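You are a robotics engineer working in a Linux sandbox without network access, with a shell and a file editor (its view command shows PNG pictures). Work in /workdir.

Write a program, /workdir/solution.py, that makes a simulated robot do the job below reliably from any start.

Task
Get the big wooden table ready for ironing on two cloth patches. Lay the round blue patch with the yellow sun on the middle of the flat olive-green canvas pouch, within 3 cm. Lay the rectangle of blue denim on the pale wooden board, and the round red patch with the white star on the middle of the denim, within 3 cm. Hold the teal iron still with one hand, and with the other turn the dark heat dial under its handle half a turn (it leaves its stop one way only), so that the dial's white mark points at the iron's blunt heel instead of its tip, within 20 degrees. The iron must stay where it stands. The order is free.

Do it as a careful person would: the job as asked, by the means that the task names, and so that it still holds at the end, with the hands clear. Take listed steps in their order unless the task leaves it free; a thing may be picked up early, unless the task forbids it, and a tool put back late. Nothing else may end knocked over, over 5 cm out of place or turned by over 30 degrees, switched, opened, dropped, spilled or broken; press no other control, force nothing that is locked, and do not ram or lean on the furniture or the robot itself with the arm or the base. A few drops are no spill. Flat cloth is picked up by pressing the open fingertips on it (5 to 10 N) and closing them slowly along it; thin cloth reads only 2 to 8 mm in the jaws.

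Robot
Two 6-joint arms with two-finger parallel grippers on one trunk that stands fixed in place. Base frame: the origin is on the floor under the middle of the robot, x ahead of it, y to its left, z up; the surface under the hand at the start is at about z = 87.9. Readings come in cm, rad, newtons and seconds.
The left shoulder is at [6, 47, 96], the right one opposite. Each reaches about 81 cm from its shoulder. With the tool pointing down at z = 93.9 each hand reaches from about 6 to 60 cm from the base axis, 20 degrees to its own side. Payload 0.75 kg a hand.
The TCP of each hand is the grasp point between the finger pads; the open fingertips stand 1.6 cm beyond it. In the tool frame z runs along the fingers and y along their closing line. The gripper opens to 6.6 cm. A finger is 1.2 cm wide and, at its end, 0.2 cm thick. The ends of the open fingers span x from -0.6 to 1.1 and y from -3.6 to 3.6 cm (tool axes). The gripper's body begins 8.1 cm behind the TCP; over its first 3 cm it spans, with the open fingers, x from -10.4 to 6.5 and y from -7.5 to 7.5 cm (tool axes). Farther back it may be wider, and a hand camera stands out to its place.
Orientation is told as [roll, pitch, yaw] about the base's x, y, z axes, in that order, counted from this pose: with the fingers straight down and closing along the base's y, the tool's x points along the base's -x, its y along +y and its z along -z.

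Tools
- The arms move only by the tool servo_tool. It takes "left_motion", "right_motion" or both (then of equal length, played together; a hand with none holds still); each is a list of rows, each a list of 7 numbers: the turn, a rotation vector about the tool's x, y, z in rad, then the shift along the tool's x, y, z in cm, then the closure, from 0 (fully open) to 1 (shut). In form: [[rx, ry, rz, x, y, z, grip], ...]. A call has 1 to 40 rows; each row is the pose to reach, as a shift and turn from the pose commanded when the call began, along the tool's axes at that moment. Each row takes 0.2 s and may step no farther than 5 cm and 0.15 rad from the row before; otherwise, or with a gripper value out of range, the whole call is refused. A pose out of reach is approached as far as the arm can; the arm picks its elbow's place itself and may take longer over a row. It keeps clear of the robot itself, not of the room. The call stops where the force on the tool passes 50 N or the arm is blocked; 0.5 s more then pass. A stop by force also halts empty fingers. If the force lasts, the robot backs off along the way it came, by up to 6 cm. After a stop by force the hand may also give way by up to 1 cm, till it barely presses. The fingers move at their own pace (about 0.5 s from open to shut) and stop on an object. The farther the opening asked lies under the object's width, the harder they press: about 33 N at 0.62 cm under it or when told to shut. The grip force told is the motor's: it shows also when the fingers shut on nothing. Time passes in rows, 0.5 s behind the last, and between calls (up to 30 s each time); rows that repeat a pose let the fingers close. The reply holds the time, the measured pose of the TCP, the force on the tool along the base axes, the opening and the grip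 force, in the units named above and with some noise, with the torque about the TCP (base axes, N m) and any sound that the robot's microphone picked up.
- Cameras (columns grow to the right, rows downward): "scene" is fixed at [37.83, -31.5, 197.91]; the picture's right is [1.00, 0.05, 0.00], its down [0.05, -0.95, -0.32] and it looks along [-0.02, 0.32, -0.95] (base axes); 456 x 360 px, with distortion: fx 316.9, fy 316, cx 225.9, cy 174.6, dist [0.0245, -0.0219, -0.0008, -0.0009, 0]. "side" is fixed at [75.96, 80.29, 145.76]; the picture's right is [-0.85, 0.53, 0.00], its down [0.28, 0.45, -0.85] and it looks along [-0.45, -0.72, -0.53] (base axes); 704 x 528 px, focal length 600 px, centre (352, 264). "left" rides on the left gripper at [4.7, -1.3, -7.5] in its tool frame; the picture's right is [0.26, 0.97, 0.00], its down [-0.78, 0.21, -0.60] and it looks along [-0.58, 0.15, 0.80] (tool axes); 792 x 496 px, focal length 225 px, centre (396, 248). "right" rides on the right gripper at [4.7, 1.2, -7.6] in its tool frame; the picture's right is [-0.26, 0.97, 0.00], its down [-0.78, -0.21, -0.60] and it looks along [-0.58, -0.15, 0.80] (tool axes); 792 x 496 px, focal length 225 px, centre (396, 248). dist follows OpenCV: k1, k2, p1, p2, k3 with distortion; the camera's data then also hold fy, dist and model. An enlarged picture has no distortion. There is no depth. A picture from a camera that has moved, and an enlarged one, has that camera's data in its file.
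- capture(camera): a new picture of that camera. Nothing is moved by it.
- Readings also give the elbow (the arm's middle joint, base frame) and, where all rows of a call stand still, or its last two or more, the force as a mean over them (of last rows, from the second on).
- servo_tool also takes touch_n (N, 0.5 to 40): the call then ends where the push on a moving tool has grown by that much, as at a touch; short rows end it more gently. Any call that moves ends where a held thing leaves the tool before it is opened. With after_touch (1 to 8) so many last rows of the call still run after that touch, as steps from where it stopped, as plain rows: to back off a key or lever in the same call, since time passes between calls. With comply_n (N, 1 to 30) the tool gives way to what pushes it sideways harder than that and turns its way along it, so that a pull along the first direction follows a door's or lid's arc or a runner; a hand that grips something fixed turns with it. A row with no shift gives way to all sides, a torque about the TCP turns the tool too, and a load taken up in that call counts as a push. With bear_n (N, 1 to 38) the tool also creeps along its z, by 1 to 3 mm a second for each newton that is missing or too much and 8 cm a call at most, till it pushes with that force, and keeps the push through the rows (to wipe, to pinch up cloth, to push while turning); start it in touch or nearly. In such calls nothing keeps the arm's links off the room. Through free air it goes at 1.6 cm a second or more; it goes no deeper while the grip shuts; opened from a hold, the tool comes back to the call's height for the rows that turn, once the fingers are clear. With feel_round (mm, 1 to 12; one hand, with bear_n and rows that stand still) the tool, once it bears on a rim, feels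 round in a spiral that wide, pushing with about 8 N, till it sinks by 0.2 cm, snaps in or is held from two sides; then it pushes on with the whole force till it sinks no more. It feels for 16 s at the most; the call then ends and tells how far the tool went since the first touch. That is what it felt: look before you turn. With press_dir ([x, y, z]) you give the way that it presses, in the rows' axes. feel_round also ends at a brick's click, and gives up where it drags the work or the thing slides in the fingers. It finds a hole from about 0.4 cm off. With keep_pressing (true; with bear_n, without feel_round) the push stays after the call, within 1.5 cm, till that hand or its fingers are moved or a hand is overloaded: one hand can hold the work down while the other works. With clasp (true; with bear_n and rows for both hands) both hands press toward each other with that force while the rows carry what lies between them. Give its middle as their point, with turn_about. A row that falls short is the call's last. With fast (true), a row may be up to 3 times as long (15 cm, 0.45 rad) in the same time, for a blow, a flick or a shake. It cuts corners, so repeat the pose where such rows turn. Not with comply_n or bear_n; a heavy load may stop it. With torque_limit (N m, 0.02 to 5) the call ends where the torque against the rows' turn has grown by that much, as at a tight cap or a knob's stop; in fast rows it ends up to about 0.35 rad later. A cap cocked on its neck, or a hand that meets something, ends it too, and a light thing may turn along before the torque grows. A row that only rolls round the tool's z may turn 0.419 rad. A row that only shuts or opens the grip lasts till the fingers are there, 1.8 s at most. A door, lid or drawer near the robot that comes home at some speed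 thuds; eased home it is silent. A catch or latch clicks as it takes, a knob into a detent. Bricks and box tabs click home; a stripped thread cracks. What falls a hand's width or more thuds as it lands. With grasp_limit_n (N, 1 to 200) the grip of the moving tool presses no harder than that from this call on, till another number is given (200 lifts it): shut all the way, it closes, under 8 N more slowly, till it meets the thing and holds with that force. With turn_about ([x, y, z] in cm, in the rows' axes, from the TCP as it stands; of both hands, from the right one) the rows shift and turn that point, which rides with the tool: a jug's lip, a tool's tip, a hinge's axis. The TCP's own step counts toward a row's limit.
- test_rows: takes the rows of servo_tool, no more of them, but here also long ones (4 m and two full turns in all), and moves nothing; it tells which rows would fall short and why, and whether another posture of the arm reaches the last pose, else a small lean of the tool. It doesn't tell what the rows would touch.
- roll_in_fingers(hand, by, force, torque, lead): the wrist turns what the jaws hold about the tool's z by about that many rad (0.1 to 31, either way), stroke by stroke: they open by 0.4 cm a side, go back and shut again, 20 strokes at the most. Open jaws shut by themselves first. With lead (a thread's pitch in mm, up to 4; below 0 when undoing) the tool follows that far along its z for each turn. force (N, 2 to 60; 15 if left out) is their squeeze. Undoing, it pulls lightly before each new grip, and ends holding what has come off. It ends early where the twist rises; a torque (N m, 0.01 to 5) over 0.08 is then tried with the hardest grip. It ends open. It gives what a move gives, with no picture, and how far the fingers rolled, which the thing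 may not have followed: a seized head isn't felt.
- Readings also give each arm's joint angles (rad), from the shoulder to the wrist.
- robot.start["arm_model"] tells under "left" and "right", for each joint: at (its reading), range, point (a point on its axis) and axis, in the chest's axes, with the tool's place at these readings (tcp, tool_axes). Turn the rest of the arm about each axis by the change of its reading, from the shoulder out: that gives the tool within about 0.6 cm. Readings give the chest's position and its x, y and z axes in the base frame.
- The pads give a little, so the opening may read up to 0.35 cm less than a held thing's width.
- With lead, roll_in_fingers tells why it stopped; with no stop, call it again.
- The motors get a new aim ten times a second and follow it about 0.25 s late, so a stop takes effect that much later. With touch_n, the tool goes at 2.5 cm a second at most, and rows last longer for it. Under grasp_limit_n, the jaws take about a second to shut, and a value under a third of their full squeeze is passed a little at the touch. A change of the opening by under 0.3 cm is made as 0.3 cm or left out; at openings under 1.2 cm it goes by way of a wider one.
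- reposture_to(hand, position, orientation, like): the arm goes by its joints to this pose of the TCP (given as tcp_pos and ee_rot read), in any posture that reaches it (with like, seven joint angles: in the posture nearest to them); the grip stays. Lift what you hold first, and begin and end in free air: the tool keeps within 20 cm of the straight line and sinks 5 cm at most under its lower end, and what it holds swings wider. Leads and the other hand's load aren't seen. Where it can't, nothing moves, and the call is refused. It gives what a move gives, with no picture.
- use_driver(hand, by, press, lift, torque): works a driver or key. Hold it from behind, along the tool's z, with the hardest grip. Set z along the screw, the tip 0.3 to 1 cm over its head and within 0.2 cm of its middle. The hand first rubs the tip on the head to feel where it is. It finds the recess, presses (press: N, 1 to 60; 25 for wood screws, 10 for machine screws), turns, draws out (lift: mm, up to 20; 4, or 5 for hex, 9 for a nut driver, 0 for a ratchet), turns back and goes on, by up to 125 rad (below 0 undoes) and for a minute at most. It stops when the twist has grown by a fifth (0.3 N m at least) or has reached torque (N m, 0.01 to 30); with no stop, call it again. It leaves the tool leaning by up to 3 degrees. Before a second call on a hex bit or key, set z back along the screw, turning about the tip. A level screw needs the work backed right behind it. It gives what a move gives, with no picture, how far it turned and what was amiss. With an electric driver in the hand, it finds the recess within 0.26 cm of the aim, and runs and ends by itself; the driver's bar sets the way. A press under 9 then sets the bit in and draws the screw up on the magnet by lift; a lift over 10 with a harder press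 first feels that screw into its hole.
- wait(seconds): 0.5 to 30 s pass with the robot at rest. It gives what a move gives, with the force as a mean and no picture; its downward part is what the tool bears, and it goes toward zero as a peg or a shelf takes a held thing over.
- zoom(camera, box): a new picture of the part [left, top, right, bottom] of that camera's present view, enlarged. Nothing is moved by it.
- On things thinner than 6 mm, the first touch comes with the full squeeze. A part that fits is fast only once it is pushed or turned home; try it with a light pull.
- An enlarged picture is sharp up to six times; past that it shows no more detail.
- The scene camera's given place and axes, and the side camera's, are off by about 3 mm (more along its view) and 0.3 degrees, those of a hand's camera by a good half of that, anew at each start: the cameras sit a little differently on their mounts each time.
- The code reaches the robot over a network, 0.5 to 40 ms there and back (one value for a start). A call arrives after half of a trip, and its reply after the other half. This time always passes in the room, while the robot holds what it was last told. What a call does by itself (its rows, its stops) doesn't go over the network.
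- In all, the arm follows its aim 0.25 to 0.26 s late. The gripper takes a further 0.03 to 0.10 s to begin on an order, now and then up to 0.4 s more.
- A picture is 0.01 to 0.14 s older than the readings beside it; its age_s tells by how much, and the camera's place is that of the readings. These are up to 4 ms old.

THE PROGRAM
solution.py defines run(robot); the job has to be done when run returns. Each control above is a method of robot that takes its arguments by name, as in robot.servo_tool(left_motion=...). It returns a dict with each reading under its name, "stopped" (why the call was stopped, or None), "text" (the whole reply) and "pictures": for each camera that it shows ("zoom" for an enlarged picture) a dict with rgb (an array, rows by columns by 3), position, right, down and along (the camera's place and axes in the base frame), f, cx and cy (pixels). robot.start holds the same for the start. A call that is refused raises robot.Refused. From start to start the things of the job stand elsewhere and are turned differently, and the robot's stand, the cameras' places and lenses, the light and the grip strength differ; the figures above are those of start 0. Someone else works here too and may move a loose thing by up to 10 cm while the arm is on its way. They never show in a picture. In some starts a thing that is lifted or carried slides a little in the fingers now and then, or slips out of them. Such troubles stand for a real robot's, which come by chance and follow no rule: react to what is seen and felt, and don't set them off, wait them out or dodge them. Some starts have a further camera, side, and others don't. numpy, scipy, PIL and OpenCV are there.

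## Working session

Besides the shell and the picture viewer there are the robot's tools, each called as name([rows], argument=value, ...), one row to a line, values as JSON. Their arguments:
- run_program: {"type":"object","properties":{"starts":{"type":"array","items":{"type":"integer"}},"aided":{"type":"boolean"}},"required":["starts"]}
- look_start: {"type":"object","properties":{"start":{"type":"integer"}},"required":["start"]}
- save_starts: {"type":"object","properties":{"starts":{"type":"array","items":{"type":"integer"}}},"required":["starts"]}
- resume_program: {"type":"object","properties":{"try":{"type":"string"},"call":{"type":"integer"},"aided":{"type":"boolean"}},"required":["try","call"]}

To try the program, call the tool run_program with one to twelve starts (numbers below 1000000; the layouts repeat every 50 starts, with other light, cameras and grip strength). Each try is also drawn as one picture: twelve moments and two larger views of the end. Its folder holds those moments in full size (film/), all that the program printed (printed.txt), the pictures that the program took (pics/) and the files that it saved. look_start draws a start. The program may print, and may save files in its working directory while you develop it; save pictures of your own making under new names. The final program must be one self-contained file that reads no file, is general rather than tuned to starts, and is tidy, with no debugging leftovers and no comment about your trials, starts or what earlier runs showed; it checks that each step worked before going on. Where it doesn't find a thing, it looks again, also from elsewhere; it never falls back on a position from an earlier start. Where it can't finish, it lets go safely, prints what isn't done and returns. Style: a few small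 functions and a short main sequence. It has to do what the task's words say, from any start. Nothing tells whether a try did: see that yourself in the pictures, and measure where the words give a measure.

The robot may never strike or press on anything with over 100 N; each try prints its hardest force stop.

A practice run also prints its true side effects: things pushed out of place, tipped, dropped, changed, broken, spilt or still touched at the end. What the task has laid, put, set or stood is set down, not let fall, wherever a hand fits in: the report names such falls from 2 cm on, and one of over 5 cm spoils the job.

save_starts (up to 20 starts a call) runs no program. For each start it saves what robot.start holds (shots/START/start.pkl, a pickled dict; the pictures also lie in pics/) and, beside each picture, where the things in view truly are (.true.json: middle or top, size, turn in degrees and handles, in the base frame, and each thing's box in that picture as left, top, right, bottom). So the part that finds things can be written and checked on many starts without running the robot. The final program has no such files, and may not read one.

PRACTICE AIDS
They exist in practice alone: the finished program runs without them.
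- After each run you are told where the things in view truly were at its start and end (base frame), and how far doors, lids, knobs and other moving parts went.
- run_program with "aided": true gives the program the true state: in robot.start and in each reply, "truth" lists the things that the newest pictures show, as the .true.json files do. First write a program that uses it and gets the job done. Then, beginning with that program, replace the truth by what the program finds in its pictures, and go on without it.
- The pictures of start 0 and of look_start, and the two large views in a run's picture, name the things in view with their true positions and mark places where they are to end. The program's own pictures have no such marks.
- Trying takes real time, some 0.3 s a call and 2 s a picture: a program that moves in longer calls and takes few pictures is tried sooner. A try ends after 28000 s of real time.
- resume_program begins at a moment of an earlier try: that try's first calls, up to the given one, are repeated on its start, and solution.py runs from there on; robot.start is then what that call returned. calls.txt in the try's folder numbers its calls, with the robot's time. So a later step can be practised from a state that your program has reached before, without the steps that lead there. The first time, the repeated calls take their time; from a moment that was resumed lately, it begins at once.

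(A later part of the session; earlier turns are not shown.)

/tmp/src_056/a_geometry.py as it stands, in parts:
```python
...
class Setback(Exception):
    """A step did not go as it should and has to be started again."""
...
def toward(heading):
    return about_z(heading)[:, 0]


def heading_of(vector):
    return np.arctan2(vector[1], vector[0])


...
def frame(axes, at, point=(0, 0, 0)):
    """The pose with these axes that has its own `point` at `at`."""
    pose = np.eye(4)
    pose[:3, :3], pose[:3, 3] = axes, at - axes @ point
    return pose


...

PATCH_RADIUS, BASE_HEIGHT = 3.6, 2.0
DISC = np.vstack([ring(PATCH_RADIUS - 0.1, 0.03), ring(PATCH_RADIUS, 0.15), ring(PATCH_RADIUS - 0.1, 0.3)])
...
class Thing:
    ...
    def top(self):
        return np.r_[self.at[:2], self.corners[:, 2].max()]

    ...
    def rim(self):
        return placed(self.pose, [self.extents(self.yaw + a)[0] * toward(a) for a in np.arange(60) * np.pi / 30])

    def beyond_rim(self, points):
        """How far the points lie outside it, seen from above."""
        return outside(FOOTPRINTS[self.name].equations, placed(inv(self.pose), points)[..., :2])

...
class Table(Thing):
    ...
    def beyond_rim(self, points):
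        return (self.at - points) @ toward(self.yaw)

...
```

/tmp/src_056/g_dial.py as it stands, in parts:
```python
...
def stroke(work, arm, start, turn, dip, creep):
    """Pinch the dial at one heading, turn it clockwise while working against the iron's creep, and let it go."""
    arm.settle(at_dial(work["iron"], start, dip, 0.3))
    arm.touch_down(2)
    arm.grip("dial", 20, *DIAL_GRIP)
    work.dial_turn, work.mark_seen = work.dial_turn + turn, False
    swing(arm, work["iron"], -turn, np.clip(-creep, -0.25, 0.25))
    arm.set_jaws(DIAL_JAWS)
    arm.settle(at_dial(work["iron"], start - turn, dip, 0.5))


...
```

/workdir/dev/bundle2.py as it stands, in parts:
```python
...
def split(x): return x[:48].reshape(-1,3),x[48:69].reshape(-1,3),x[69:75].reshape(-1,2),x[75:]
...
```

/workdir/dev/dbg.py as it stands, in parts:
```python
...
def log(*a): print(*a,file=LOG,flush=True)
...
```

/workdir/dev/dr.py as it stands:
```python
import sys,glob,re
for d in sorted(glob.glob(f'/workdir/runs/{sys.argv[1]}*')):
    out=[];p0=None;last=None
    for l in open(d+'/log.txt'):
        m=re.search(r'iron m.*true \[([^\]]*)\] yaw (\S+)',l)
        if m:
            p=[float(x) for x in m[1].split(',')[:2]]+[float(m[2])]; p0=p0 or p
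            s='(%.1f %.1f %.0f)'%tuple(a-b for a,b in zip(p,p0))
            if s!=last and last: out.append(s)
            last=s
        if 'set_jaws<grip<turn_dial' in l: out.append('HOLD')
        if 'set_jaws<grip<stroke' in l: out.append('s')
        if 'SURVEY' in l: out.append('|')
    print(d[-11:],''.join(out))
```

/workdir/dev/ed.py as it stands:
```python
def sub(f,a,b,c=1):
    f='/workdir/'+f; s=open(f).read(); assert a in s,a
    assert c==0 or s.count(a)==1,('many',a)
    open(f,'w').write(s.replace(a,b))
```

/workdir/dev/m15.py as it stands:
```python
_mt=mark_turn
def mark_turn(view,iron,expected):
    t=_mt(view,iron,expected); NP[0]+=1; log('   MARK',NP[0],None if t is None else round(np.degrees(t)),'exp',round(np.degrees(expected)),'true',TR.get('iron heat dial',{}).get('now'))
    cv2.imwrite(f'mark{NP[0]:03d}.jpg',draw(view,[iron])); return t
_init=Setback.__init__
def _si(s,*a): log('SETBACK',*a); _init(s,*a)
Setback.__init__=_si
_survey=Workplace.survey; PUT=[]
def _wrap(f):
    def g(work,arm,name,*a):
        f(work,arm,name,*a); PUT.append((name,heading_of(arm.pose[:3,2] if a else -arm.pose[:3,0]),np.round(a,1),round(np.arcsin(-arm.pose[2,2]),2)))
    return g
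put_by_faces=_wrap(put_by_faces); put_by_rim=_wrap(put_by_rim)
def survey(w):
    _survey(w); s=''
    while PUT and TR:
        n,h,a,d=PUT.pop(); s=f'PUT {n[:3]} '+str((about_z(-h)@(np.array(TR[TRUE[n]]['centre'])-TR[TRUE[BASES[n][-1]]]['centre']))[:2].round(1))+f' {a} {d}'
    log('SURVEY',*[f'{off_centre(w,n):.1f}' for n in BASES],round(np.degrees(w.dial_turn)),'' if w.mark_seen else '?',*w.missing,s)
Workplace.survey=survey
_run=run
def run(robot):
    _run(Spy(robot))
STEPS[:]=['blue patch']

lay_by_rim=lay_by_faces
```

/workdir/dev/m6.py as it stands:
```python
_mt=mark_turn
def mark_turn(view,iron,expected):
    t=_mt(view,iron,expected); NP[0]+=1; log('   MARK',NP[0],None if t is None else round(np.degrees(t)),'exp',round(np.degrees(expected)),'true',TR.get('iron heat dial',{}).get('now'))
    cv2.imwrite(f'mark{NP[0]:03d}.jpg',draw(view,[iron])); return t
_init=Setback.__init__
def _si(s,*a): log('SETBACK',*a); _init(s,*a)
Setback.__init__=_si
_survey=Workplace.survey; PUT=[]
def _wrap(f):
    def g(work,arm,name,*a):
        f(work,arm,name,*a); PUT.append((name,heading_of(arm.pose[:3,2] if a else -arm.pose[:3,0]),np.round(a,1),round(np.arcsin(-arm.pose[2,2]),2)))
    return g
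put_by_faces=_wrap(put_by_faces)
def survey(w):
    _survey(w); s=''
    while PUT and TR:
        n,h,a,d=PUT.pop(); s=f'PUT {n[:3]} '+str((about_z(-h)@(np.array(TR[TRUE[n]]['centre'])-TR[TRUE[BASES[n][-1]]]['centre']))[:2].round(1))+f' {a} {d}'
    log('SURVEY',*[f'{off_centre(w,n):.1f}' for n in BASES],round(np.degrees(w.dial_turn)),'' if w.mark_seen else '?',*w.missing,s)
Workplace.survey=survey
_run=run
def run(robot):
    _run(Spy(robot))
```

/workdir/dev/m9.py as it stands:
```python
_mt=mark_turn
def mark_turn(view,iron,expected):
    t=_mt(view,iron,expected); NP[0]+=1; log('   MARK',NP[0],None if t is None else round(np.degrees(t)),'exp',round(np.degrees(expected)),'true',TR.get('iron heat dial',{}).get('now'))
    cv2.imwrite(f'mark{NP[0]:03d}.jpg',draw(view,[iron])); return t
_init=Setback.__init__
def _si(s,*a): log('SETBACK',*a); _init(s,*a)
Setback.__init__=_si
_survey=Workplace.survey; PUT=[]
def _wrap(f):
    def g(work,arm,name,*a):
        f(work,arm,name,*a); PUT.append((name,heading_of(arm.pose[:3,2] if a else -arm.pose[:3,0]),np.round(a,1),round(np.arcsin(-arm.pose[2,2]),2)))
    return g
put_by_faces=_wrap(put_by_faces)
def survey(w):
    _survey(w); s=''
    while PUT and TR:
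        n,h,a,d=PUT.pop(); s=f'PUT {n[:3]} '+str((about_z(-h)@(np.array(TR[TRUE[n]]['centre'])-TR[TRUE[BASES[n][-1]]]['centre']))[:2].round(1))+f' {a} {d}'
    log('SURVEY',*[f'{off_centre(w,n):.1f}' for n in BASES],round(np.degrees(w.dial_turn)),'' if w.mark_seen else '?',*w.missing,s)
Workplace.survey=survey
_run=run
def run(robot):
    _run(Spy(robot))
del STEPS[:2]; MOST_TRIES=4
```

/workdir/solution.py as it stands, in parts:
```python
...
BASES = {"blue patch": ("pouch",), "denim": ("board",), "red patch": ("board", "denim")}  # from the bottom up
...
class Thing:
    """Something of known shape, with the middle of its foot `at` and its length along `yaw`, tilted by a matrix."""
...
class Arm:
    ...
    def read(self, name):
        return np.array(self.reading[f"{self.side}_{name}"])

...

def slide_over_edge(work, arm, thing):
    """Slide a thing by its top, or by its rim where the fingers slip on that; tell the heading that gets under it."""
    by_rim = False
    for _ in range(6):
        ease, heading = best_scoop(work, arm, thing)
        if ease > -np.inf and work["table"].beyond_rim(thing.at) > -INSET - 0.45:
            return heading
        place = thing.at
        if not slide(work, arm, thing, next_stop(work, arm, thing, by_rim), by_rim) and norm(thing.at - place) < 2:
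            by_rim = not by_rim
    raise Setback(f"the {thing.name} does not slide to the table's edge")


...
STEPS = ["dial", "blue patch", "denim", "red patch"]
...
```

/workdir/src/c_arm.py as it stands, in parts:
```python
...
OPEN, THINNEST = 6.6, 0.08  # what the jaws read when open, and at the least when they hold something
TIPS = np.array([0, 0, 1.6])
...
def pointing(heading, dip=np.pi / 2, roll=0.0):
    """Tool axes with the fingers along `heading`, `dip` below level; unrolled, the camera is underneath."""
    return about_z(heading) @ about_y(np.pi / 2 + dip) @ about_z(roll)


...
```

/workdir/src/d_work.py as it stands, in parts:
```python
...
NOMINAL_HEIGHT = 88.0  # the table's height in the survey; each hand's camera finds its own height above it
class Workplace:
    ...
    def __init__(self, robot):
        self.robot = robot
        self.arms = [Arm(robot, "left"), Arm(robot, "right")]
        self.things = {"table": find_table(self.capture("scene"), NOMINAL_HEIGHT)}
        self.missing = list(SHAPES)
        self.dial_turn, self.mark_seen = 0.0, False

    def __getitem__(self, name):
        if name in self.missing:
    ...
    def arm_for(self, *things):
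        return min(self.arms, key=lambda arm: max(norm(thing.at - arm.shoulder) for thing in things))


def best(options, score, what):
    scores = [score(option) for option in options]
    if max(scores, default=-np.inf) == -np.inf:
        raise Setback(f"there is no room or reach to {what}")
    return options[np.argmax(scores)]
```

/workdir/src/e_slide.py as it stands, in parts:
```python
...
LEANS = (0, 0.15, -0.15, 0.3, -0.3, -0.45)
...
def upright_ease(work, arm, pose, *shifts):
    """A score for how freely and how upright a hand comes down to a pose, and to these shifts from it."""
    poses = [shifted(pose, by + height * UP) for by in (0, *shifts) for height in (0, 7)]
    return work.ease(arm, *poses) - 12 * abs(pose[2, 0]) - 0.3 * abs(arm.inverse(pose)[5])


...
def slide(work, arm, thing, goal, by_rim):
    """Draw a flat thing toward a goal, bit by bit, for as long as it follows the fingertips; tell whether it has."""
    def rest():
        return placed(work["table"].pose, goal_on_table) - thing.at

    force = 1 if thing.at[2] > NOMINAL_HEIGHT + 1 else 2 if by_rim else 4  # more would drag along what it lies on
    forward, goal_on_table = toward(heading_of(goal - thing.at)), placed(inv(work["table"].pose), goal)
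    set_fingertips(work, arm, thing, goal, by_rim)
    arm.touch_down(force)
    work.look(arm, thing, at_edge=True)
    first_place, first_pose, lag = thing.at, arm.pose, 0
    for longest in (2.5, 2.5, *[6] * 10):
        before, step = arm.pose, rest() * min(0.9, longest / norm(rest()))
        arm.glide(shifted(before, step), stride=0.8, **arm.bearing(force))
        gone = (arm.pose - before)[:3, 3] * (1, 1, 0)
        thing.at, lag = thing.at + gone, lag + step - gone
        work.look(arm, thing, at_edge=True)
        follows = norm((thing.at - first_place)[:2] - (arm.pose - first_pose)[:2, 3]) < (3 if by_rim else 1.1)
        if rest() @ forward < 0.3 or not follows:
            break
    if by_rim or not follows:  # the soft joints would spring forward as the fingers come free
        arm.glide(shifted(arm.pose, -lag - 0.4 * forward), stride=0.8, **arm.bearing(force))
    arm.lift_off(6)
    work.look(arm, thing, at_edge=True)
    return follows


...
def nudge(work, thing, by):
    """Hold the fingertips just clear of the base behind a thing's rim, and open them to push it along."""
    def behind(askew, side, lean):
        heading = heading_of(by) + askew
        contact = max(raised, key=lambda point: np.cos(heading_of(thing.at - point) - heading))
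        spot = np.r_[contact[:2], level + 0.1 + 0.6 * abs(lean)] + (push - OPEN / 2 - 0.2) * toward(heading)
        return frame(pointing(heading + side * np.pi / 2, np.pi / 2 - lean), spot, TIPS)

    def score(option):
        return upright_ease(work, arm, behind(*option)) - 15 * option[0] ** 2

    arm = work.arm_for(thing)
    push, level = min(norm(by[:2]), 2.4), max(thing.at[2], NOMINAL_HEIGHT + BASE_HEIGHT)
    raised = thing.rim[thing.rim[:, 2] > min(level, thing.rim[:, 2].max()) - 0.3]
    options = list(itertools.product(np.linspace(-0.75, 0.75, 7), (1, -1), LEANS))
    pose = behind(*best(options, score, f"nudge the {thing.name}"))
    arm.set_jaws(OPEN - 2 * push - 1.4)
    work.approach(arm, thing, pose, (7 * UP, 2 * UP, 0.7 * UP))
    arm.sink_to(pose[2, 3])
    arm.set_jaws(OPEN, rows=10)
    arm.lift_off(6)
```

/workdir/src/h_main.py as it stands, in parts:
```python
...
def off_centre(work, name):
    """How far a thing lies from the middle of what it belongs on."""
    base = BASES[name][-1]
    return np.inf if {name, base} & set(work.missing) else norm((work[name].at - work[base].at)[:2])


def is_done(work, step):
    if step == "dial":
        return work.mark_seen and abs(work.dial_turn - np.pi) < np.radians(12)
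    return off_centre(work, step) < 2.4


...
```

View /workdir/dev/v.png

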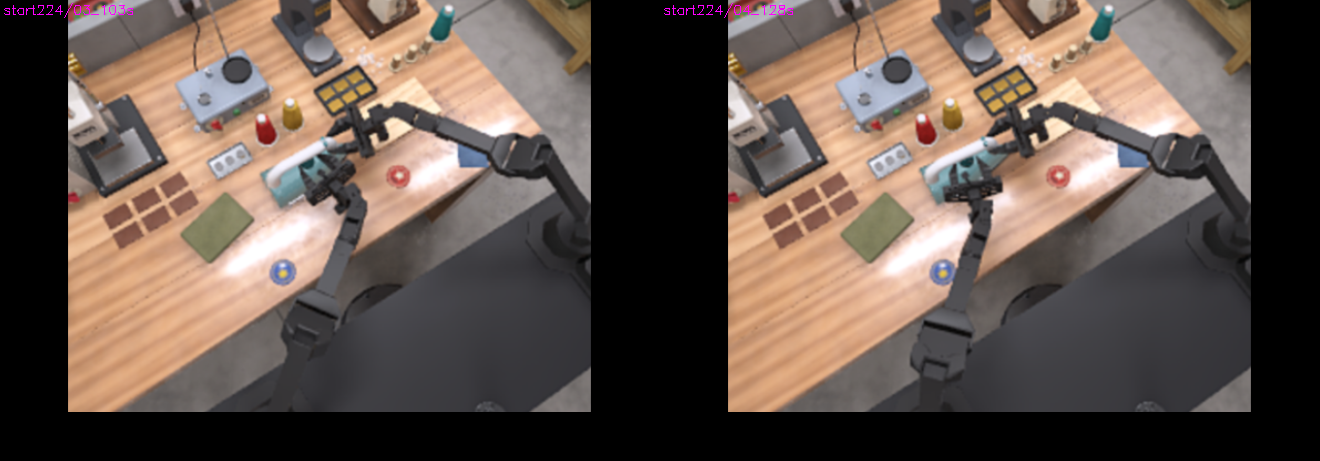

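```bash
cd /workdir; grep -A1 -E "swing<stroke" runs/065_start224/log.txt | grep err; grep "look.* iron m" runs/065_start224/log.txt | sed 's/.* at /at /; s/tilt.*//' | awk 'NR>6 && NR%2==0'; for r in 065_start200 065_start202 060_start69 060_start74; do echo $r; grep -A1 -E "swing<stroke" runs/$r/log.txt | grep err | head -3; done; python3 dev/dr.py 065 | sed 's/|.*(\(.*\))[s|]*$/ \1/' | tr '\n' ';'
```

```text
        err [-0.1  0.3  0. ] [ 2 -6  9 -3  0  7]
        err [ 0.1 -0.  -0. ] [  0   5  -8 -12   2  11]
        err [0.3 0.4 0.1] [ 5  0  0  0  7 -1]
        err [0.3 0.7 0. ] [ 6 -3  9 -7 18 10]
        err [0.3 0.4 0.1] [  5  -1   4  14  14 -11]
        err [0.1 0.2 0. ] [  1   0   1 -15   8  17]
        err [0.  0.3 0. ] [  4  -4  13  22  16 -15]
at [58.3  5.4] 92 d0.1 true [58.9, 4.7, 95.1] yaw 92.0 
at [58.1  5.6] 91 d0.2 true [58.9, 4.8, 95.1] yaw 91.0 
at [58.7  5.5] 88 d0.1 true [59.4, 4.6, 95.1] yaw 88.0 
at [58.8  5.7] 84 d0.1 true [59.5, 4.8, 95.1] yaw 84.0 
at [59.1  5.6] 79 d0.2 true [59.7, 4.7, 95.1] yaw 79.0 
at [59.3  5.7] 76 d0.0 true [60.0, 4.7, 95.1] yaw 75.0 
at [59.5  5.7] 75 d0.1 true [60.1, 4.6, 95.1] yaw 75.0 
at [59.6  5.6] 74 d0.1 true [60.2, 4.4, 95.1] yaw 74.0 
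065_start200
        err [-0.   0.1 -0. ] [ 1  0 -2  8  2 -1]
        err [0.1 0.1 0. ] [ 1 -4  3  2 -5 -2]
        err [ 0.1  0.2 -0.2] [ 5  0  8 -5 -4  1]
065_start202
        err [-0.   0.3 -0.2] [  5   0   1  12   2 -10]
        err [-0.   0.5 -0.1] [12  0 10  0  8  2]
        err [ 0.   0.6 -0.1] [13 -3 13  0  4  2]
060_start69
        err [-0.   0.1  0.2] [ 0 -3  0  0 -6 -1]
        err [0.  0.  0.2] [-2 -3 -1 -1 -9  0]
        err [-0.2 -0.1  0.1] [ 3 -6  5  8  3 -5]
060_start74
        err [-0.   0.1 -0.2] [ -1   1  -1 -19   4  18]
        err [0.1 0.1 0. ] [ 4  0  0  0 -7  2]
        err [0.2 0.1 0.1] [ 2  0 -1  0  2  0]
65_start114  -0.3 -0.2 -1;65_start200  0.4 0.5 1;65_start202  0.6 -0.1 0;65_start204  0.1 0.0 0;65_start207  0.1 -0.1 1;65_start214  -0.2 -0.1 -1;65_start215  0.0 0.1 2;65_start216  -0.3 -0.4 1;65_start219  0.0 0.1 -1;65_start224  1.5 -0.4 -16;65_start227  -0.1 0.1 -1;65_start228  0.0 0.1 0;
```

```bash
cd /workdir; awk '/^[0-9]+ /{c=$1; w=$4; z=$0; sub(/.*\] \[/,"",z); sub(/\] F.*/,"",z); g=$0; sub(/.*gap /,"",g)} c>335 && /look.*red patch m/{s=$0; sub(/.*red patch /,"",s); sub(/yaw.*tilt/,"t",s); sub(/\|.*/,"",s); split(w,a,"<"); print c,a[1],z,"g",substr(g,1,3),s}' runs/065_start219/log.txt | sed 's/, /,/g; s/ s[01]\.[0-9]*//' | cut -c1-110
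```

```text
337 travel 35.33,-12.87,95.0 g 1.5 m0.83 at [ 34.2 -12.1] 3 d0.2 true [34.1,-12.3,87.7] t 0  
339 glide 34.83,-12.29,91.86 g 1.5 m0.81 at [ 34.1 -12.1] 2 d0.1 true [34.1,-12.3,87.7] t 0  
342 touch_down 34.9,-12.3,89.45 g 1.5 m0.93 at [ 34.2 -12.2] 3 d0.1 true [34.1,-12.3,87.7] t 0  
344 glide 33.96,-12.51,89.48 g 1.3 m0.94 at [ 34.1 -12.3] 3 d0.9 true [34.1,-12.3,87.8] t 1  
346 glide 32.1,-12.7,89.49 g 1.3 m0.97 at [ 34.  -12.3] 3 d1.7 true [34.0,-12.3,87.7] t 1  
349 lift_off 32.73,-12.32,94.84 g 1.5 m0.85 at [ 33.8 -12.2] 3 d0.2 true [34.0,-12.3,87.7] t 0  
352 travel 38.93,-12.51,95.88 g 3.4 m0.78 at [ 33.9 -12.2] 3 d0.1 true [34.0,-12.3,87.7] t 0  
354 glide 38.73,-12.5,91.74 g 3.4 m0.98 at [ 34. -12.] 4 d0.2 true [34.0,-12.3,87.7] t 0  
357 touch_down 38.59,-12.3,89.17 g 3.4 m0.77 at [ 34. -12.] 4 d0.0 true [34.0,-12.3,87.7] t 0  
359 glide 37.94,-12.56,89.19 g 3.3 m0.82 at [ 34. -12.] 4 d0.7 true [34.0,-12.3,87.7] t 0  
361 glide 36.25,-12.9,89.5 g 3.4 m0.86 at [ 33.7 -12. ] 3 d1.5 true [33.8,-12.2,87.7] t 0  
363 glide 34.15,-12.93,89.49 g 3.4 m0.58 at [ 31.2 -12.2] 3 d0.4 true [33.6,-12.2,87.8] t 0  
366 lift_off 34.89,-12.76,95.21 g 3.4 m0.25 at [ 31.7 -12.8] 3 d0.8 true [33.6,-12.1,87.7] t 0  
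366 lift_off 34.89,-12.76,95.21 g 3.4 m0.28 at [ 31.9 -12.7] 3 d0.8 true [33.6,-12.1,87.7] t 0  
381 travel 34.7,-12.4,95.47 g 1.5 m0.71 at [ 33.6 -11.9] 5 d0.2 true [33.6,-12.1,87.7] t 0  
383 glide 34.24,-12.09,91.79 g 1.5 m0.81 at [ 33.6 -11.9] 4 d0.0 true [33.6,-12.1,87.7] t 0  
386 touch_down 34.31,-12.15,89.43 g 1.5 m0.94 at [ 33.7 -12.1] 4 d0.2 true [33.6,-12.1,87.7] t 0  
388 glide 33.69,-12.28,89.49 g 1.4 m0.94 at [ 33.7 -12.1] 4 d0.6 true [33.5,-12.1,87.7] t 0  
390 glide 32.42,-12.49,89.48 g 1.3 m0.96 at [ 33.6 -12.2] 4 d1.1 true [33.5,-12.1,87.8] t 3  
393 lift_off 33.15,-12.24,94.83 g 1.5 m0.80 at [ 33.4 -12. ] 3 d0.3 true [33.5,-12.1,87.7] t 0  
396 travel 38.39,-12.16,95.97 g 3.4 m0.74 at [ 33.4 -12.1] 4 d0.1 true [33.5,-12.1,87.7] t 0  
398 glide 38.26,-12.34,91.71 g 3.4 m0.93 at [ 33.5 -11.9] 4 d0.2 true [33.5,-12.1,87.7] t 0  
401 touch_down 38.22,-12.11,89.18 g 3.4 m0.75 at [ 33.5 -11.9] 4 d0.1 true [33.5,-12.1,87.7] t 0  
403 glide 37.65,-12.38,89.18 g 3.3 m0.71 at [ 33.5 -11.9] 4 d0.7 true [33.5,-12.1,87.7] t 0  
405 glide 36.51,-12.64,89.47 g 3.4 m0.72 at [ 33.3 -11.9] 5 d1.1 true [33.3,-12.2,87.7] t 1  
407 glide 34.92,-12.81,89.48 g 3.4 m0.92 at [ 33.  -11.8] 4 d1.2 true [33.1,-12.0,87.7] t 0  
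410 lift_off 35.66,-12.55,95.15 g 3.4 m0.75 at [ 32.9 -11.9] 4 d0.2 true [33.1,-12.0,87.7] t 0  
413 travel 33.47,-12.23,96.31 g 1.5 m0.76 at [ 33.1 -11.8] 3 d0.2 true [33.1,-12.0,87.7] t 0  
415 glide 33.84,-11.95,91.85 g 1.5 m0.81 at [ 33.1 -11.8] 2 d0.0 true [33.1,-12.0,87.7] t 0  
418 touch_down 33.91,-12.09,89.45 g 1.5 m0.89 at [ 33.2 -11.8] 2 d0.1 true [33.1,-12.0,87.7] t 0  
420 glide 33.75,-12.13,89.47 g 1.3 m0.91 at [ 33.2 -11.8] 2 d0.2 true [33.1,-12.0,87.7] t 0  
422 glide 32.74,-12.37,89.5 g 1.4 m0.92 at [ 33.2 -11.8] 2 d1.1 true [33.1,-12.0,87.8] t 2  
425 lift_off 33.31,-12.04,94.81 g 1.5 m0.78 at [ 33.1 -11.8] 2 d0.1 true [33.0,-12.0,87.7] t 0  
428 travel 37.95,-12.23,95.81 g 3.4 m0.70 at [ 33.1 -12. ] 2 d0.1 true [33.0,-12.0,87.7] t 0  
430 glide 37.86,-12.11,91.79 g 3.4 m0.81 at [ 33.1 -11.9] 2 d0.1 true [33.0,-12.0,87.7] t 0  
433 touch_down 37.63,-12.09,89.15 g 3.4 m0.71 at [ 33.2 -11.9] 2 d0.1 true [33.0,-12.0,87.7] t 0  
435 glide 37.38,-12.21,89.18 g 3.3 m0.67 at [ 33.2 -11.9] 3 d0.2 true [33.0,-12.0,87.7] t 0  
437 glide 36.63,-12.38,89.19 g 3.4 m0.69 at [ 33.2 -11.9] 3 d0.8 true [33.0,-12.0,87.7] t 0  
439 glide 35.55,-12.41,89.17 g 3.4 m0.63 at [ 32.4 -12.1] 4 d0.2 true [32.2,-12.2,87.7] t 1  
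441 glide 35.15,-12.33,89.18 g 3.4 m0.56 at [ 31.9 -12. ] 5 d0.1 true [31.8,-12.1,87.7] t 0  
444 lift_off 35.99,-12.07,94.92 g 3.4 m0.68 at [ 31.4 -12.1] 6 d0.5 true [31.3,-12.0,87.7] t 0  
448 travel 22.79,-12.24,95.0 g 6.5 m0.94 at [ 31.4 -12. ] 6 d0.1 true [31.3,-12.0,87.7] t 0  
451 glide 25.2,-12.08,88.47 g 6.5 m0.91 at [ 31.7 -11.8] 5 d0.3 true [31.3,-12.0,87.7] t 0  
```

```bash
cd /workdir; cat > dev/sl.py <<'EOF'
import re,glob,sys,numpy as np
for f in sorted(sum((glob.glob(f'/workdir/runs/{r}_*/log.txt') for r in sys.argv[1:]),[])):
    out=[]; cur=None; pos=None
    for l in open(f):
        m=re.match(r'(\d+) \S+ [lr] (\S+) .*\] \[(.*?)\] F .* gap (\S+)',l)
        if m:
            p=np.array(eval(m[3]))
            if m[2].startswith('touch_down<slide'): cur=dict(p0=p,rim=float(m[4])>2.2,t0=pos,z=0,d=0)
            elif cur and m[2].startswith('glide<slide'): cur['z']=max(cur['z'],p[2]-cur['p0'][2]); cur['d']=max(cur['d'],np.linalg.norm(p-cur['p0']))
            elif cur and m[2].startswith('lift_off'): cur['end']=1
        m=re.match(r'  look \d+ \[.*?\] \[.*?\] (\w+).* true \[(.*?)\]',l)
        if m:
            pos=np.array(eval(m[2]))
            if cur and 'end' in cur:
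                g=np.linalg.norm(pos-cur['t0']); out.append((cur['rim'] or g<cur['d']-1.1,f"{m[1][0]}{'R' if cur['rim'] else 'T'}{g:.1f}/{cur['d']:.1f}"+('^' if cur['z']>.2 else ''))); cur=None
    if any(o[0] for o in out): print(f[14:-8],*[o[1] for o in out])
EOF
python3 dev/sl.py 055 056 057 059 060 061 065
```

```text
055_start11 bT14.5/16.3 bT1.4/2.7
055_start22 bT7.6/8.9 bT2.1/1.7
057_start0 bT6.1/7.2 bT0.6/0.5 bT4.4/4.6 dT7.1/7.2
057_start9 bT11.3/11.1 bT4.0/3.9 dT8.0/9.6 dT8.4/10.8 dT3.9/5.3 dT3.2/3.6 rT5.2/4.9
059_start123 bT9.0/10.2 bT2.5/2.6 dT13.7/14.1 rT2.2/4.0 rT2.6/4.0 rT2.3/4.0 rT1.0/1.7
059_start54 bT6.8/6.6 dT5.7/5.5 rT7.1/8.8 rT1.9/1.5
059_start55 bT8.5/9.5 dT3.3/3.2 rT2.2/3.6 rT0.5/0.6
059_start58 bT8.2/8.5 dT0.2/1.3 dR4.1/4.6 rT5.1/5.3
059_start62 bT0.2/1.7 bR6.4/7.4 dT6.3/6.3 rT0.3/1.7 rR4.9/6.1
060_start70 bT0.3/2.0 bR12.0/13.9 dT5.1/5.1 rT0.3/1.7 rR6.4/7.6
060_start77 bT2.2/2.0 dT0.1/1.5 dR10.8/11.4 rT16.1/16.0
061_start109 bT10.4/10.1 dT16.9/20.3 dT4.7/4.7 rT5.0/4.8
061_start123 bT9.0/10.3 bT2.7/2.7 dT13.7/14.1 rT2.5/4.0 rT2.3/3.9 rT2.0/3.9 rT1.4/2.3
061_start126 bT10.4/10.3 dT3.6/3.3 rT4.7/6.7 rT1.6/1.6
065_start200 bT12.3/12.4 dT2.9/4.4 dT3.0/4.5 dT2.1/3.0 rT6.0/6.5
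065_start204 bT6.7/6.5 dT5.7/5.5 rT6.2/9.3 rT2.8/2.6
065_start215 bT14.0/13.7 dT8.7/8.7 rT3.5/4.8 rT4.3/5.5
065_start219 bT0.0/1.5 bR12.0/13.1 dT5.4/5.1 rT0.1/2.8 rR0.4/4.7^ rT0.1/1.9 rR0.4/3.5^ rT0.1/1.4 rR1.7/2.6
065_start227 bT2.1/1.9 dT4.1/3.9 rT14.4/15.9 rT1.5/1.6
```

```bash
cd /workdir; grep -E "^(357|359|361|363|401|403|405|433|435|437|439) " runs/065_start219/log.txt | cut -d' ' -f1,5- | cut -c1-110; grep -E "glide<slide" runs/060_start70/log.txt | tail -6 | cut -d' ' -f1,5- | cut -c1-110; cat dev/m9.py | tail -3; python3 - <<'EOF'
import sys; sys.path.insert(0,'dev')
from ed import sub
sub('src/g_dial.py','np.clip(-creep, -0.25, 0.25)','np.clip(-creep, -0.7, 0.7)')
sub('src/h_main.py','''    return off_centre(work, step) < 2.4
''','''    if step == "denim":  # anywhere well on the board
        return off_centre(work, step) < 7 and work["board"].beyond_rim(work[step].at) < -4
    return off_centre(work, step) < 2.4
''')
sub('src/e_slide.py','''    force = 1 if thing.at[2] > NOMINAL_HEIGHT + 1 else 2 if by_rim else 4  # more''','''    force = 1 if thing.at[2] > NOMINAL_HEIGHT + 1 else 5 if by_rim else 4  # more''')
EOF
dev/mk m9; sed -n '320,329p' runs/065_start219/calls.txt | cut -c1-80
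```

```text
357 10 [ 0.  -0.   0.   0.5] [38.59, -12.3, 89.17] F [-0.2, -2.3, 7.0] gap 3.42 0.3 
359 4 [-2.  -0.  -0.1  0.5] [37.94, -12.56, 89.19] F [20.3, 14.5, 7.4] gap 3.38 0.0 
361 4 [-2.   0.  -0.1  0.5] [36.25, -12.9, 89.5] F [23.4, 14.9, 10.6] gap 3.42 0.1 
363 4 [-1.8  0.1 -0.1  0.5] [34.15, -12.93, 89.49] F [16.8, 12.0, 5.5] gap 3.42 0.4 
401 10 [ 0.  -0.  -0.   0.5] [38.22, -12.11, 89.18] F [6.0, 6.5, 10.8] gap 3.46 0.7 
403 4 [-1.6 -0.  -0.1  0.5] [37.65, -12.38, 89.18] F [21.3, 15.2, 7.0] gap 3.38 0.1 
405 3 [-1.6  0.  -0.1  0.5] [36.51, -12.64, 89.47] F [22.7, 14.6, 9.1] gap 3.46 0.5 
433 10 [-0.   0.   0.   0.5] [37.63, -12.09, 89.15] F [3.2, 3.3, 10.0] gap 3.46 0.8 
435 3 [-1.2 -0.1 -0.   0.5] [37.38, -12.21, 89.18] F [21.4, 16.5, 8.6] gap 3.38 0.0 
437 3 [-1.2 -0.1 -0.1  0.5] [36.63, -12.38, 89.19] F [22.0, 13.7, 9.5] gap 3.46 0.0 
439 3 [-1.2 -0.1 -0.1  0.5] [35.55, -12.41, 89.17] F [22.7, 14.9, 9.0] gap 3.46 0.1 
262 3 [ 1.6 -0.3 -0.4  0.8] [34.15, -15.33, 89.68] F [-14.0, -11.8, 3.4] gap 1.57 1.2 
276 5 [-2.5 -0.1 -0.1  0.5] [37.67, -15.51, 89.42] F [17.3, 10.0, 6.1] gap 3.44 0.4 
278 5 [-2.5 -0.2 -0.1  0.5] [35.14, -15.51, 89.4] F [16.4, 11.1, 7.1] gap 3.44 0.1 
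280 5 [-3.  -0.2 -0.2  0.5] [32.09, -15.49, 89.41] F [14.5, 10.2, 6.4] gap 3.44 0.0 
282 2 [-0.3  0.  -0.   0.5] [31.9, -15.52, 89.4] F [14.7, 10.3, 9.6] gap 3.44 0.1 
284 3 [ 1.5  0.1 -0.4  0.5] [32.04, -15.44, 89.4] F [-12.0, -12.1, -0.1] gap 3.44 0.0 
def run(robot):
    _run(Spy(robot))
del STEPS[:2]; MOST_TRIES=4
1352 solution.py
320 554.5 s servo_tool
321 563.1 s servo_tool
322 564.6 s servo_tool
323 567.1 s servo_tool
324 567.9 s servo_tool
325 568.6 s servo_tool
326 577.3 s servo_tool
327 578.5 s servo_tool
328 578.5 s capture
329 579.7 s zoom
```

resume_program(try="065_start219", call=327, aided=true)

```text
start 219: the program ran to its end; ended at 723 s after 79 calls; force stops 0; side effects: none; picture: runs/066_start219/film.png
truly, at the start (base frame, cm): iron-on patch middle [38.9, 47.8, 87.7], turned -143.0 degrees; stiff canvas pouch middle [47.4, 35.2, 88.6], turned -174.0 degrees; stiffened denim cuff middle [36.7, -26.7, 87.7], turned -16.0 degrees; sanded sign board middle [51.1, -21.7, 88.6], turned -91.0 degrees; sew-on patch middle [34.1, -12.3, 87.7], turned 93.0 degrees; iron middle [43.8, 6.5, 95.1], turned -40.0 degrees; iron heat dial middle [44.9, 5.6, 95.5], turned to 0.0 degrees (shut 0.0, open 270.0); yarn core middle [64.9, -43.9, 90.1], turned -91.0 degrees; thread cone middle [66.8, -50.9, 93.3], turned -141.0 degrees; yarn core middle [65.0, -37.9, 90.1], turned -91.0 degrees
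truly, at the end (base frame, cm): iron-on patch middle [47.5, 35.5, 89.7], turned -150.0 degrees; stiff canvas pouch middle [47.4, 35.2, 88.6], turned -174.0 degrees; stiffened denim cuff middle [51.6, -21.5, 89.7], turned 2.0 degrees; sanded sign board middle [51.1, -21.7, 88.6], turned -91.0 degrees; sew-on patch middle [51.7, -21.5, 90.0], turned 73.0 degrees; iron middle [43.8, 6.6, 95.1], turned -41.0 degrees; iron heat dial middle [44.9, 5.6, 95.5], turned to 180.2 degrees (shut 0.0, open 270.0)
truly, parts that move: iron heat dial turns from 0 (shut) to 270 (open) degrees: 0 at the start, 0 to 180.6 on the way, 180.2 at the end; bobbin winder power switch turns from 0 (shut) to 90 (open) degrees: 0 at the start, 0 to 0 on the way, 0 at the end; yarn winder crank turns from 0 (shut) to 360 (open) degrees: 0 at the start, 0 to 0 on the way, 0 at the end; yarn winder spindle turns from 0 (shut) to 360 (open) degrees: 0 at the start, 0 to 0 on the way, 0 at the end
The table is ready for ironing.
```

```bash
cd /workdir; python3 dev/sl.py 066; python3 - <<'EOF'
import sys; sys.path.insert(0,'dev')
from ed import sub
sub('src/e_slide.py','''    def behind(askew, side, lean):
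        heading = heading_of(by) + askew
        contact = max(raised, key=lambda point: np.cos(heading_of(thing.at - point) - heading))
        spot = np.r_[contact[:2], level + 0.1 + 0.6 * abs(lean)] + (push - OPEN / 2 - 0.2) * toward(heading)
        return frame(pointing(heading + side * np.pi / 2, np.pi / 2 - lean), spot, TIPS)

    def score(option):
        return upright_ease(work, arm, behind(*option)) - 15 * option[0] ** 2

    arm = work.arm_for(thing)
    push, level = min(norm(by[:2]), 2.4), max(thing.at[2], NOMINAL_HEIGHT + BASE_HEIGHT)
    raised = thing.rim[thing.rim[:, 2] > min(level, thing.rim[:, 2].max()) - 0.3]
    options = list(itertools.product(np.linspace(-0.75, 0.75, 7), (1, -1), LEANS))
    pose = behind(*best(options, score, f"nudge the {thing.name}"))
''','''    def behind(askew, side, lean):
        heading = heading_of(by) + askew
        contact = max(raised, key=lambda point: np.cos(heading_of(thing.at - point) - heading))
        overhang = base.beyond_rim(contact)
        push = min(norm(by[:2]), 2.4, overhang + 1.4 if overhang > -0.7 else np.inf)  # it might push the base
        spot = np.r_[contact[:2], level + clear + 0.6 * abs(lean)] + (push - OPEN / 2 - 0.2) * toward(heading)
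        return frame(pointing(heading + side * np.pi / 2, np.pi / 2 - lean), spot, TIPS), push

    def score(option):
        return upright_ease(work, arm, behind(*option)[0]) - 15 * option[0] ** 2

    arm, base = work.arm_for(thing), min(work["pouch"], work["board"], key=lambda base: base.beyond_rim(thing.at))
    dragged = norm(base.at - work.before_nudges.setdefault(base.name, base.at))
    if dragged > 3:
        raise Setback(f"the {base.name} goes along with the {thing.name}")
    level, clear = max(thing.at[2], base.top[2]), 0.1 + 0.07 * dragged
    raised = thing.rim[thing.rim[:, 2] > min(level, thing.rim[:, 2].max()) - 0.3]
    options = list(itertools.product(np.linspace(-0.75, 0.75, 7), (1, -1), LEANS))
    pose, push = behind(*best(options, score, f"nudge the {thing.name}"))
''')
sub('src/d_work.py','''        self.dial_turn, self.mark_seen = 0.0, False
''','''        self.dial_turn, self.mark_seen = 0.0, False
        self.before_nudges = {}  # where each base was before anything was nudged on it
''')
sub('src/a_geometry.py','PATCH_RADIUS, BASE_HEIGHT = 3.6, 2.0','PATCH_RADIUS = 3.6')
EOF
grep -n BASE_HEIGHT src/* dev/m*.py; for f in dev/m1[0-9].py; do echo "$f: $(tail -n +20 $f | head -3 | tr '\n' ';' | cut -c1-200)"; done
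```

```text
066_start219 rT0.1/3.4 rR2.5/3.9
dev/m10.py:           except Setback as e: print(name,e); let_go(work); work.survey();
dev/m11.py: 
dev/m12.py: _run=run;def run(robot):;    _run(Spy(robot));
dev/m13.py: _run=run;def run(robot):;    _run(Spy(robot));
dev/m14.py: 
dev/m15.py: _run=run;def run(robot):;    _run(Spy(robot));
dev/m16.py: _run=run;def run(robot):;    _run(Spy(robot));
```

```bash
cd /workdir; tail -n +23 dev/m15.py; (cat dev/m6.py; cat <<'EOF'
del STEPS[:1]
exec(open(__file__).read().split('def slide_over_edge')[1].split('\n\n\n')[0].replace('by_rim = False','by_rim = True').join(['def slide_over_edge','']))
_put=put_by_faces; DONE=set()
def put_by_faces(work,arm,name,*a):
    top=Thing.top
    if name not in DONE:
        DONE.add(name); base=work[BASES[name][-1]]; rng=np.random.default_rng(int(base.at[0]*1000))
        off=3.8*toward(base.yaw+rng.choice([-1.57,1.57])) if name=='denim' else 3.3*toward(rng.uniform(0,6.3))
        Thing.top=property(lambda s:top.fget(s)+off)
    try: _put(work,arm,name,*a)
    finally: Thing.top=top
EOF
) > dev/m17.py; sed -i "s|^exec(open(__file__).*||" dev/m17.py; dev/mk m17; sed -i 's/^    by_rim = False/    by_rim = True/' solution.py
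```

```text
STEPS[:]=['blue patch']

lay_by_rim=lay_by_faces
1368 solution.py
```

run_program(starts=[207,203,210,212,217,221], aided=true)

```text
start 207: the program ran to its end; ended at 475 s after 247 calls; force stops 0; side effects: none; picture: runs/067_start207/film.png
truly, at the start (base frame, cm): iron-on patch middle [38.2, 34.4, 88.4], turned 110.0 degrees; stiff canvas pouch middle [55.4, 36.1, 89.3], turned -94.0 degrees; stiffened denim cuff middle [34.4, -29.4, 88.4], turned -85.0 degrees; sanded sign board middle [51.0, -21.8, 89.3], turned -94.0 degrees; sew-on patch middle [38.0, -10.3, 88.4], turned -78.0 degrees; iron middle [44.7, 13.5, 95.9], turned -15.0 degrees; iron heat dial middle [46.1, 13.1, 96.2], turned to 0.0 degrees (shut 0.0, open 270.0); thread cone middle [64.8, -51.9, 94.0], turned -145.0 degrees; yarn core middle [63.4, -44.7, 90.8], turned -94.0 degrees; yarn core middle [63.8, -38.8, 90.8], turned -94.0 degrees; yarn core middle [64.3, -32.8, 90.8], turned -94.0 degrees
truly, at the end (base frame, cm): iron-on patch middle [55.4, 36.4, 90.4], turned 113.0 degrees; stiff canvas pouch middle [55.4, 36.1, 89.3], turned -94.0 degrees; stiffened denim cuff middle [49.8, -21.8, 90.4], turned -50.0 degrees; sanded sign board middle [51.0, -21.7, 89.3], turned -94.0 degrees; sew-on patch middle [51.0, -22.5, 90.7], turned -106.0 degrees; iron middle [44.7, 13.5, 95.9], turned -15.0 degrees; iron heat dial middle [46.1, 13.1, 96.2], turned to 0.0 degrees (shut 0.0, open 270.0)
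truly, parts that move: iron heat dial turns from 0 (shut) to 270 (open) degrees: 0 at the start, 0 to 0 on the way, 0 at the end
The table is ready for ironing.

start 203: the program ran to its end; ended at 446 s after 223 calls; force stops 0; side effects: none; picture: runs/067_start203/film.png
truly, at the start (base frame, cm): iron-on patch middle [46.1, 27.6, 87.2], turned -58.0 degrees; stiff canvas pouch middle [59.3, 35.0, 88.1], turned -91.0 degrees; stiffened denim cuff middle [42.2, -32.6, 87.2], turned -89.0 degrees; sanded sign board middle [56.9, -31.6, 88.1], turned -96.0 degrees; sew-on patch middle [44.7, -18.6, 87.2], turned -105.0 degrees; iron middle [53.6, 2.8, 94.6], turned -145.0 degrees; iron heat dial middle [52.4, 2.0, 95.0], turned to 0.0 degrees (shut 0.0, open 270.0)
truly, at the end (base frame, cm): iron-on patch middle [57.0, 36.0, 89.2], turned -41.0 degrees; stiff canvas pouch middle [59.3, 35.0, 88.1], turned -91.0 degrees; stiffened denim cuff middle [56.6, -30.6, 89.2], turned -54.0 degrees; sanded sign board middle [57.0, -31.6, 88.1], turned -96.0 degrees; sew-on patch middle [56.5, -32.2, 89.5], turned -132.0 degrees; iron middle [53.6, 2.8, 94.6], turned -145.0 degrees; iron heat dial middle [52.4, 2.0, 95.0], turned to 0.0 degrees (shut 0.0, open 270.0)
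truly, parts that move: iron heat dial turns from 0 (shut) to 270 (open) degrees: 0 at the start, 0 to 0 on the way, 0 at the end
The table is ready for ironing.

start 210: the program ran to its end; ended at 518 s after 261 calls; force stops 0; side effects: none; picture: runs/067_start210/film.png
truly, at the start (base frame, cm): iron-on patch middle [40.7, 34.1, 88.9], turned -121.0 degrees; stiff canvas pouch middle [57.4, 33.7, 89.7], turned -105.0 degrees; stiffened denim cuff middle [34.4, -28.1, 88.9], turned 176.0 degrees; sanded sign board middle [50.4, -27.2, 89.7], turned -96.0 degrees; sew-on patch middle [37.8, -15.0, 88.9], turned 7.0 degrees; iron middle [41.1, 4.1, 96.3], turned 82.0 degrees; iron heat dial middle [41.4, 5.6, 96.6], turned to 0.0 degrees (shut 0.0, open 270.0); yarn core middle [61.9, -50.7, 91.2], turned -96.0 degrees; yarn core middle [62.6, -44.7, 91.2], turned -96.0 degrees; thread cone middle [63.1, -57.8, 94.5], turned -147.0 degrees; yarn core middle [63.3, -38.7, 91.2], turned -96.0 degrees
truly, at the end (base frame, cm): iron-on patch middle [56.9, 34.5, 90.9], turned -117.0 degrees; stiff canvas pouch middle [57.4, 33.7, 89.7], turned -105.0 degrees; stiffened denim cuff middle [51.7, -26.4, 90.9], turned -120.0 degrees; sanded sign board middle [50.4, -27.2, 89.7], turned -96.0 degrees; sew-on patch middle [52.1, -28.0, 91.2], turned -20.0 degrees; iron middle [41.1, 4.1, 96.3], turned 82.0 degrees; iron heat dial middle [41.4, 5.6, 96.6], turned to 0.0 degrees (shut 0.0, open 270.0)
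truly, parts that move: iron heat dial turns from 0 (shut) to 270 (open) degrees: 0 at the start, 0 to 0 on the way, 0 at the end
The table is ready for ironing.

start 212: the program ran to its end; ended at 896 s after 431 calls; force stops 0; side effects: none; picture: runs/067_start212/film.png
truly, at the start (base frame, cm): iron-on patch middle [36.5, 36.1, 88.1], turned -65.0 degrees; stiff canvas pouch middle [49.5, 37.2, 88.9], turned -81.0 degrees; stiffened denim cuff middle [38.3, -34.0, 88.1], turned 6.0 degrees; sanded sign board middle [54.1, -22.6, 88.9], turned -87.0 degrees; sew-on patch middle [39.6, -21.1, 88.1], turned -77.0 degrees; iron middle [48.3, 10.4, 95.5], turned 113.0 degrees; iron heat dial middle [47.7, 11.8, 95.8], turned to 0.0 degrees (shut 0.0, open 270.0)
truly, at the end (base frame, cm): iron-on patch middle [50.4, 37.4, 90.1], turned -53.0 degrees; stiff canvas pouch middle [51.9, 37.0, 88.9], turned -82.0 degrees; stiffened denim cuff middle [57.0, -19.3, 90.1], turned 53.0 degrees; sanded sign board middle [54.1, -22.6, 88.9], turned -87.0 degrees; sew-on patch middle [55.4, -20.1, 90.4], turned -72.0 degrees; iron middle [48.3, 10.4, 95.5], turned 113.0 degrees; iron heat dial middle [47.7, 11.8, 95.8], turned to 0.0 degrees (shut 0.0, open 270.0)
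truly, parts that move: iron heat dial turns from 0 (shut) to 270 (open) degrees: 0 at the start, 0 to 0 on the way, 0 at the end
Not done: denim.

start 217: the program ran to its end; ended at 1108 s after 718 calls; force stops 0; side effects: cuff tipped; picture: runs/067_start217/film.png
truly, at the start (base frame, cm): iron-on patch middle [43.9, 45.2, 89.1], turned -89.0 degrees; stiff canvas pouch middle [54.4, 33.5, 90.0], turned -95.0 degrees; stiffened denim cuff middle [33.4, -25.4, 89.1], turned -115.0 degrees; sanded sign board middle [49.2, -24.3, 90.0], turned -95.0 degrees; sew-on patch middle [33.3, -12.8, 89.1], turned 46.0 degrees; iron middle [49.7, 5.5, 96.5], turned -107.0 degrees; iron heat dial middle [49.3, 4.0, 96.9], turned to 0.0 degrees (shut 0.0, open 270.0); yarn core middle [61.2, -47.5, 91.5], turned -95.0 degrees; thread cone middle [62.6, -54.6, 94.7], turned -146.0 degrees; yarn core middle [61.8, -41.5, 91.5], turned -95.0 degrees; yarn core middle [62.3, -35.5, 91.5], turned -95.0 degrees
truly, at the end (base frame, cm): iron-on patch middle [54.8, 32.5, 91.1], turned -91.0 degrees; stiff canvas pouch middle [55.3, 34.2, 90.0], turned -95.0 degrees; stiffened denim cuff middle [54.5, -24.7, 92.7], turned -95.0 degrees; sanded sign board middle [49.2, -24.3, 90.0], turned -95.0 degrees; sew-on patch middle [33.3, -12.8, 89.1], turned 46.0 degrees; iron middle [49.7, 5.5, 96.5], turned -107.0 degrees; iron heat dial middle [49.3, 4.0, 96.9], turned to 0.0 degrees (shut 0.0, open 270.0)
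truly, parts that move: iron heat dial turns from 0 (shut) to 270 (open) degrees: 0 at the start, 0 to 0 on the way, 0 at the end
Setback: the denim is nowhere to be seen.
Setback: the denim is nowhere to be seen.
Setback: the denim is nowhere to be seen.
Setback: the denim is nowhere to be seen.
Setback: the denim is nowhere to be seen.
Setback: the denim is nowhere to be seen.
Setback: the denim is nowhere to be seen.
Setback: the denim is nowhere to be seen.
Setback: the denim is nowhere to be seen.
Setback: the denim is nowhere to be seen.
Setback: the denim is nowhere to be seen.
Setback: the denim is nowhere to be seen.
Setback: the denim is nowhere to be seen.
Not done: denim, red patch.

start 221: the program ran to its end; ended at 755 s after 352 calls; force stops 0; side effects: none; picture: runs/067_start221/film.png
truly, at the start (base frame, cm): iron-on patch middle [33.2, 32.2, 88.5], turned -98.0 degrees; stiff canvas pouch middle [46.3, 38.9, 89.4], turned 103.0 degrees; stiffened denim cuff middle [39.3, -36.7, 88.5], turned 17.0 degrees; sanded sign board middle [53.9, -22.8, 89.4], turned -85.0 degrees; sew-on patch middle [36.3, -20.1, 88.5], turned -23.0 degrees; iron middle [44.4, 12.7, 95.9], turned -157.0 degrees; iron heat dial middle [43.0, 12.1, 96.3], turned to 0.0 degrees (shut 0.0, open 270.0); thread cone middle [65.6, 14.4, 94.1], turned 119.0 degrees
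truly, at the end (base frame, cm): iron-on patch middle [46.3, 39.2, 90.5], turned -99.0 degrees; stiff canvas pouch middle [46.3, 38.2, 89.4], turned 103.0 degrees; stiffened denim cuff middle [55.3, -22.3, 90.5], turned 41.0 degrees; sanded sign board middle [53.9, -22.8, 89.4], turned -85.0 degrees; sew-on patch middle [56.2, -20.6, 90.8], turned -64.0 degrees; iron middle [44.4, 12.7, 95.9], turned -157.0 degrees; iron heat dial middle [43.0, 12.1, 96.3], turned to 0.0 degrees (shut 0.0, open 270.0); badge blank with artwork middle [55.7, 70.3, 89.1], turned -85.0 degrees; badge blank with artwork middle [55.1, 77.0, 89.1], turned -85.0 degrees
truly, parts that move: iron heat dial turns from 0 (shut) to 270 (open) degrees: 0 at the start, 0 to 0 on the way, 0 at the end; yarn winder crank turns from 0 (shut) to 360 (open) degrees: 0 at the start, 0 to 0 on the way, 0 at the end; yarn winder spindle turns from 0 (shut) to 360 (open) degrees: 0 at the start, 0 to 0 on the way, 0 at the end
The table is ready for ironing.
```

```bash
cd /workdir; python3 dev/sl.py 067; dev/sm 067 | grep -v nowhere | awk '{ $1=""; print}' | sed 's/ 0 ?//; s/\] \[.*/]/' | uniq | tr '\n' '|' | sed 's/| 067/\n067/g'
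```

```text
067_start203 bR2.6/3.1 dR11.0/11.7 rR5.7/7.0
067_start207 bR3.0/4.6 dR3.9/4.6 rR6.6/7.6
067_start210 bR3.8/5.0 dR3.6/4.0 rR5.8/7.5
067_start212 bR5.0/6.2 dR3.2/3.2 rR5.2/7.3
067_start217 bR12.6/13.5 dR3.7/4.6
067_start221 bR3.7/4.7 dR3.6/4.1 rR2.5/3.9
 067_start203| 15.0 14.7 14.2| 2.4 14.7 14.2 PUT blu [-2. 1.5]| 2.4 3.5 15.4 PUT den [-3.5 -0.5]| 2.4 0.3 17.4| 2.4 0.2 3.6 PUT red [ 3. -2.2]| 2.4 0.9 1.5
067_start207| 17.2 18.3 19.4| 2.5 18.3 19.4 PUT blu [-2.2 -1.3]| 0.4 18.3 19.4| 0.5 4.1 14.9 PUT den [-4.1 -0.3]| 0.5 1.2 16.6| 0.5 1.1 3.9 PUT red [ 4. -0.1]| 0.5 1.2 1.4
067_start210| 16.7 16.1 13.6| 3.4 16.1 13.6 PUT blu [-0.8 3.2]| 3.4 16.1 13.6| 1.0 16.1 13.6| 1.1 3.5 20.7 PUT den [ 3.4 -0.8]| 1.1 1.2 18.4| 1.0 1.2 3.2 PUT red [ 1.6 -2.8]| 1.1 1.5 1.6
067_start212| 13.0 19.4 12.9| 2.8 19.4 12.9 PUT blu [-2.8 0.6]| 2.5 19.4 12.9| 1.5 19.4 12.9| 1.4 3.6 17.9 PUT den [3.3 1.1]| 1.4 3.6 17.9| 1.4 2.4 15.6| 1.4 2.4 2.8 PUT red [-2.6 -1.2]| 1.4 2.9 2.7| 1.4 4.4 1.8
067_start217| 15.7 16.0 12.7| 4.5 16.0 12.7 PUT blu [3.9 1.2]| 3.2 16.0 12.7| 2.5 16.0 12.7| 1.7 16.0 12.7| 1.7 inf inf denim PUT den [ 5.3 -0.4]| 1.7 inf inf denim
067_start221| 14.8 20.3 16.9| 2.4 20.3 16.9 PUT blu [-1. -2.2]| 1.1 20.3 16.9| 1.1 4.2 22.1 PUT den [4.2 0.2]| 1.1 3.2 20.9| 1.1 3.2 20.8| 1.1 3.2 20.9| 1.1 3.2 20.8| 1.1 2.3 19.1| 1.1 2.4 2.9 PUT red [-1.4 2.6]| 1.1 1.5 1.9|
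```

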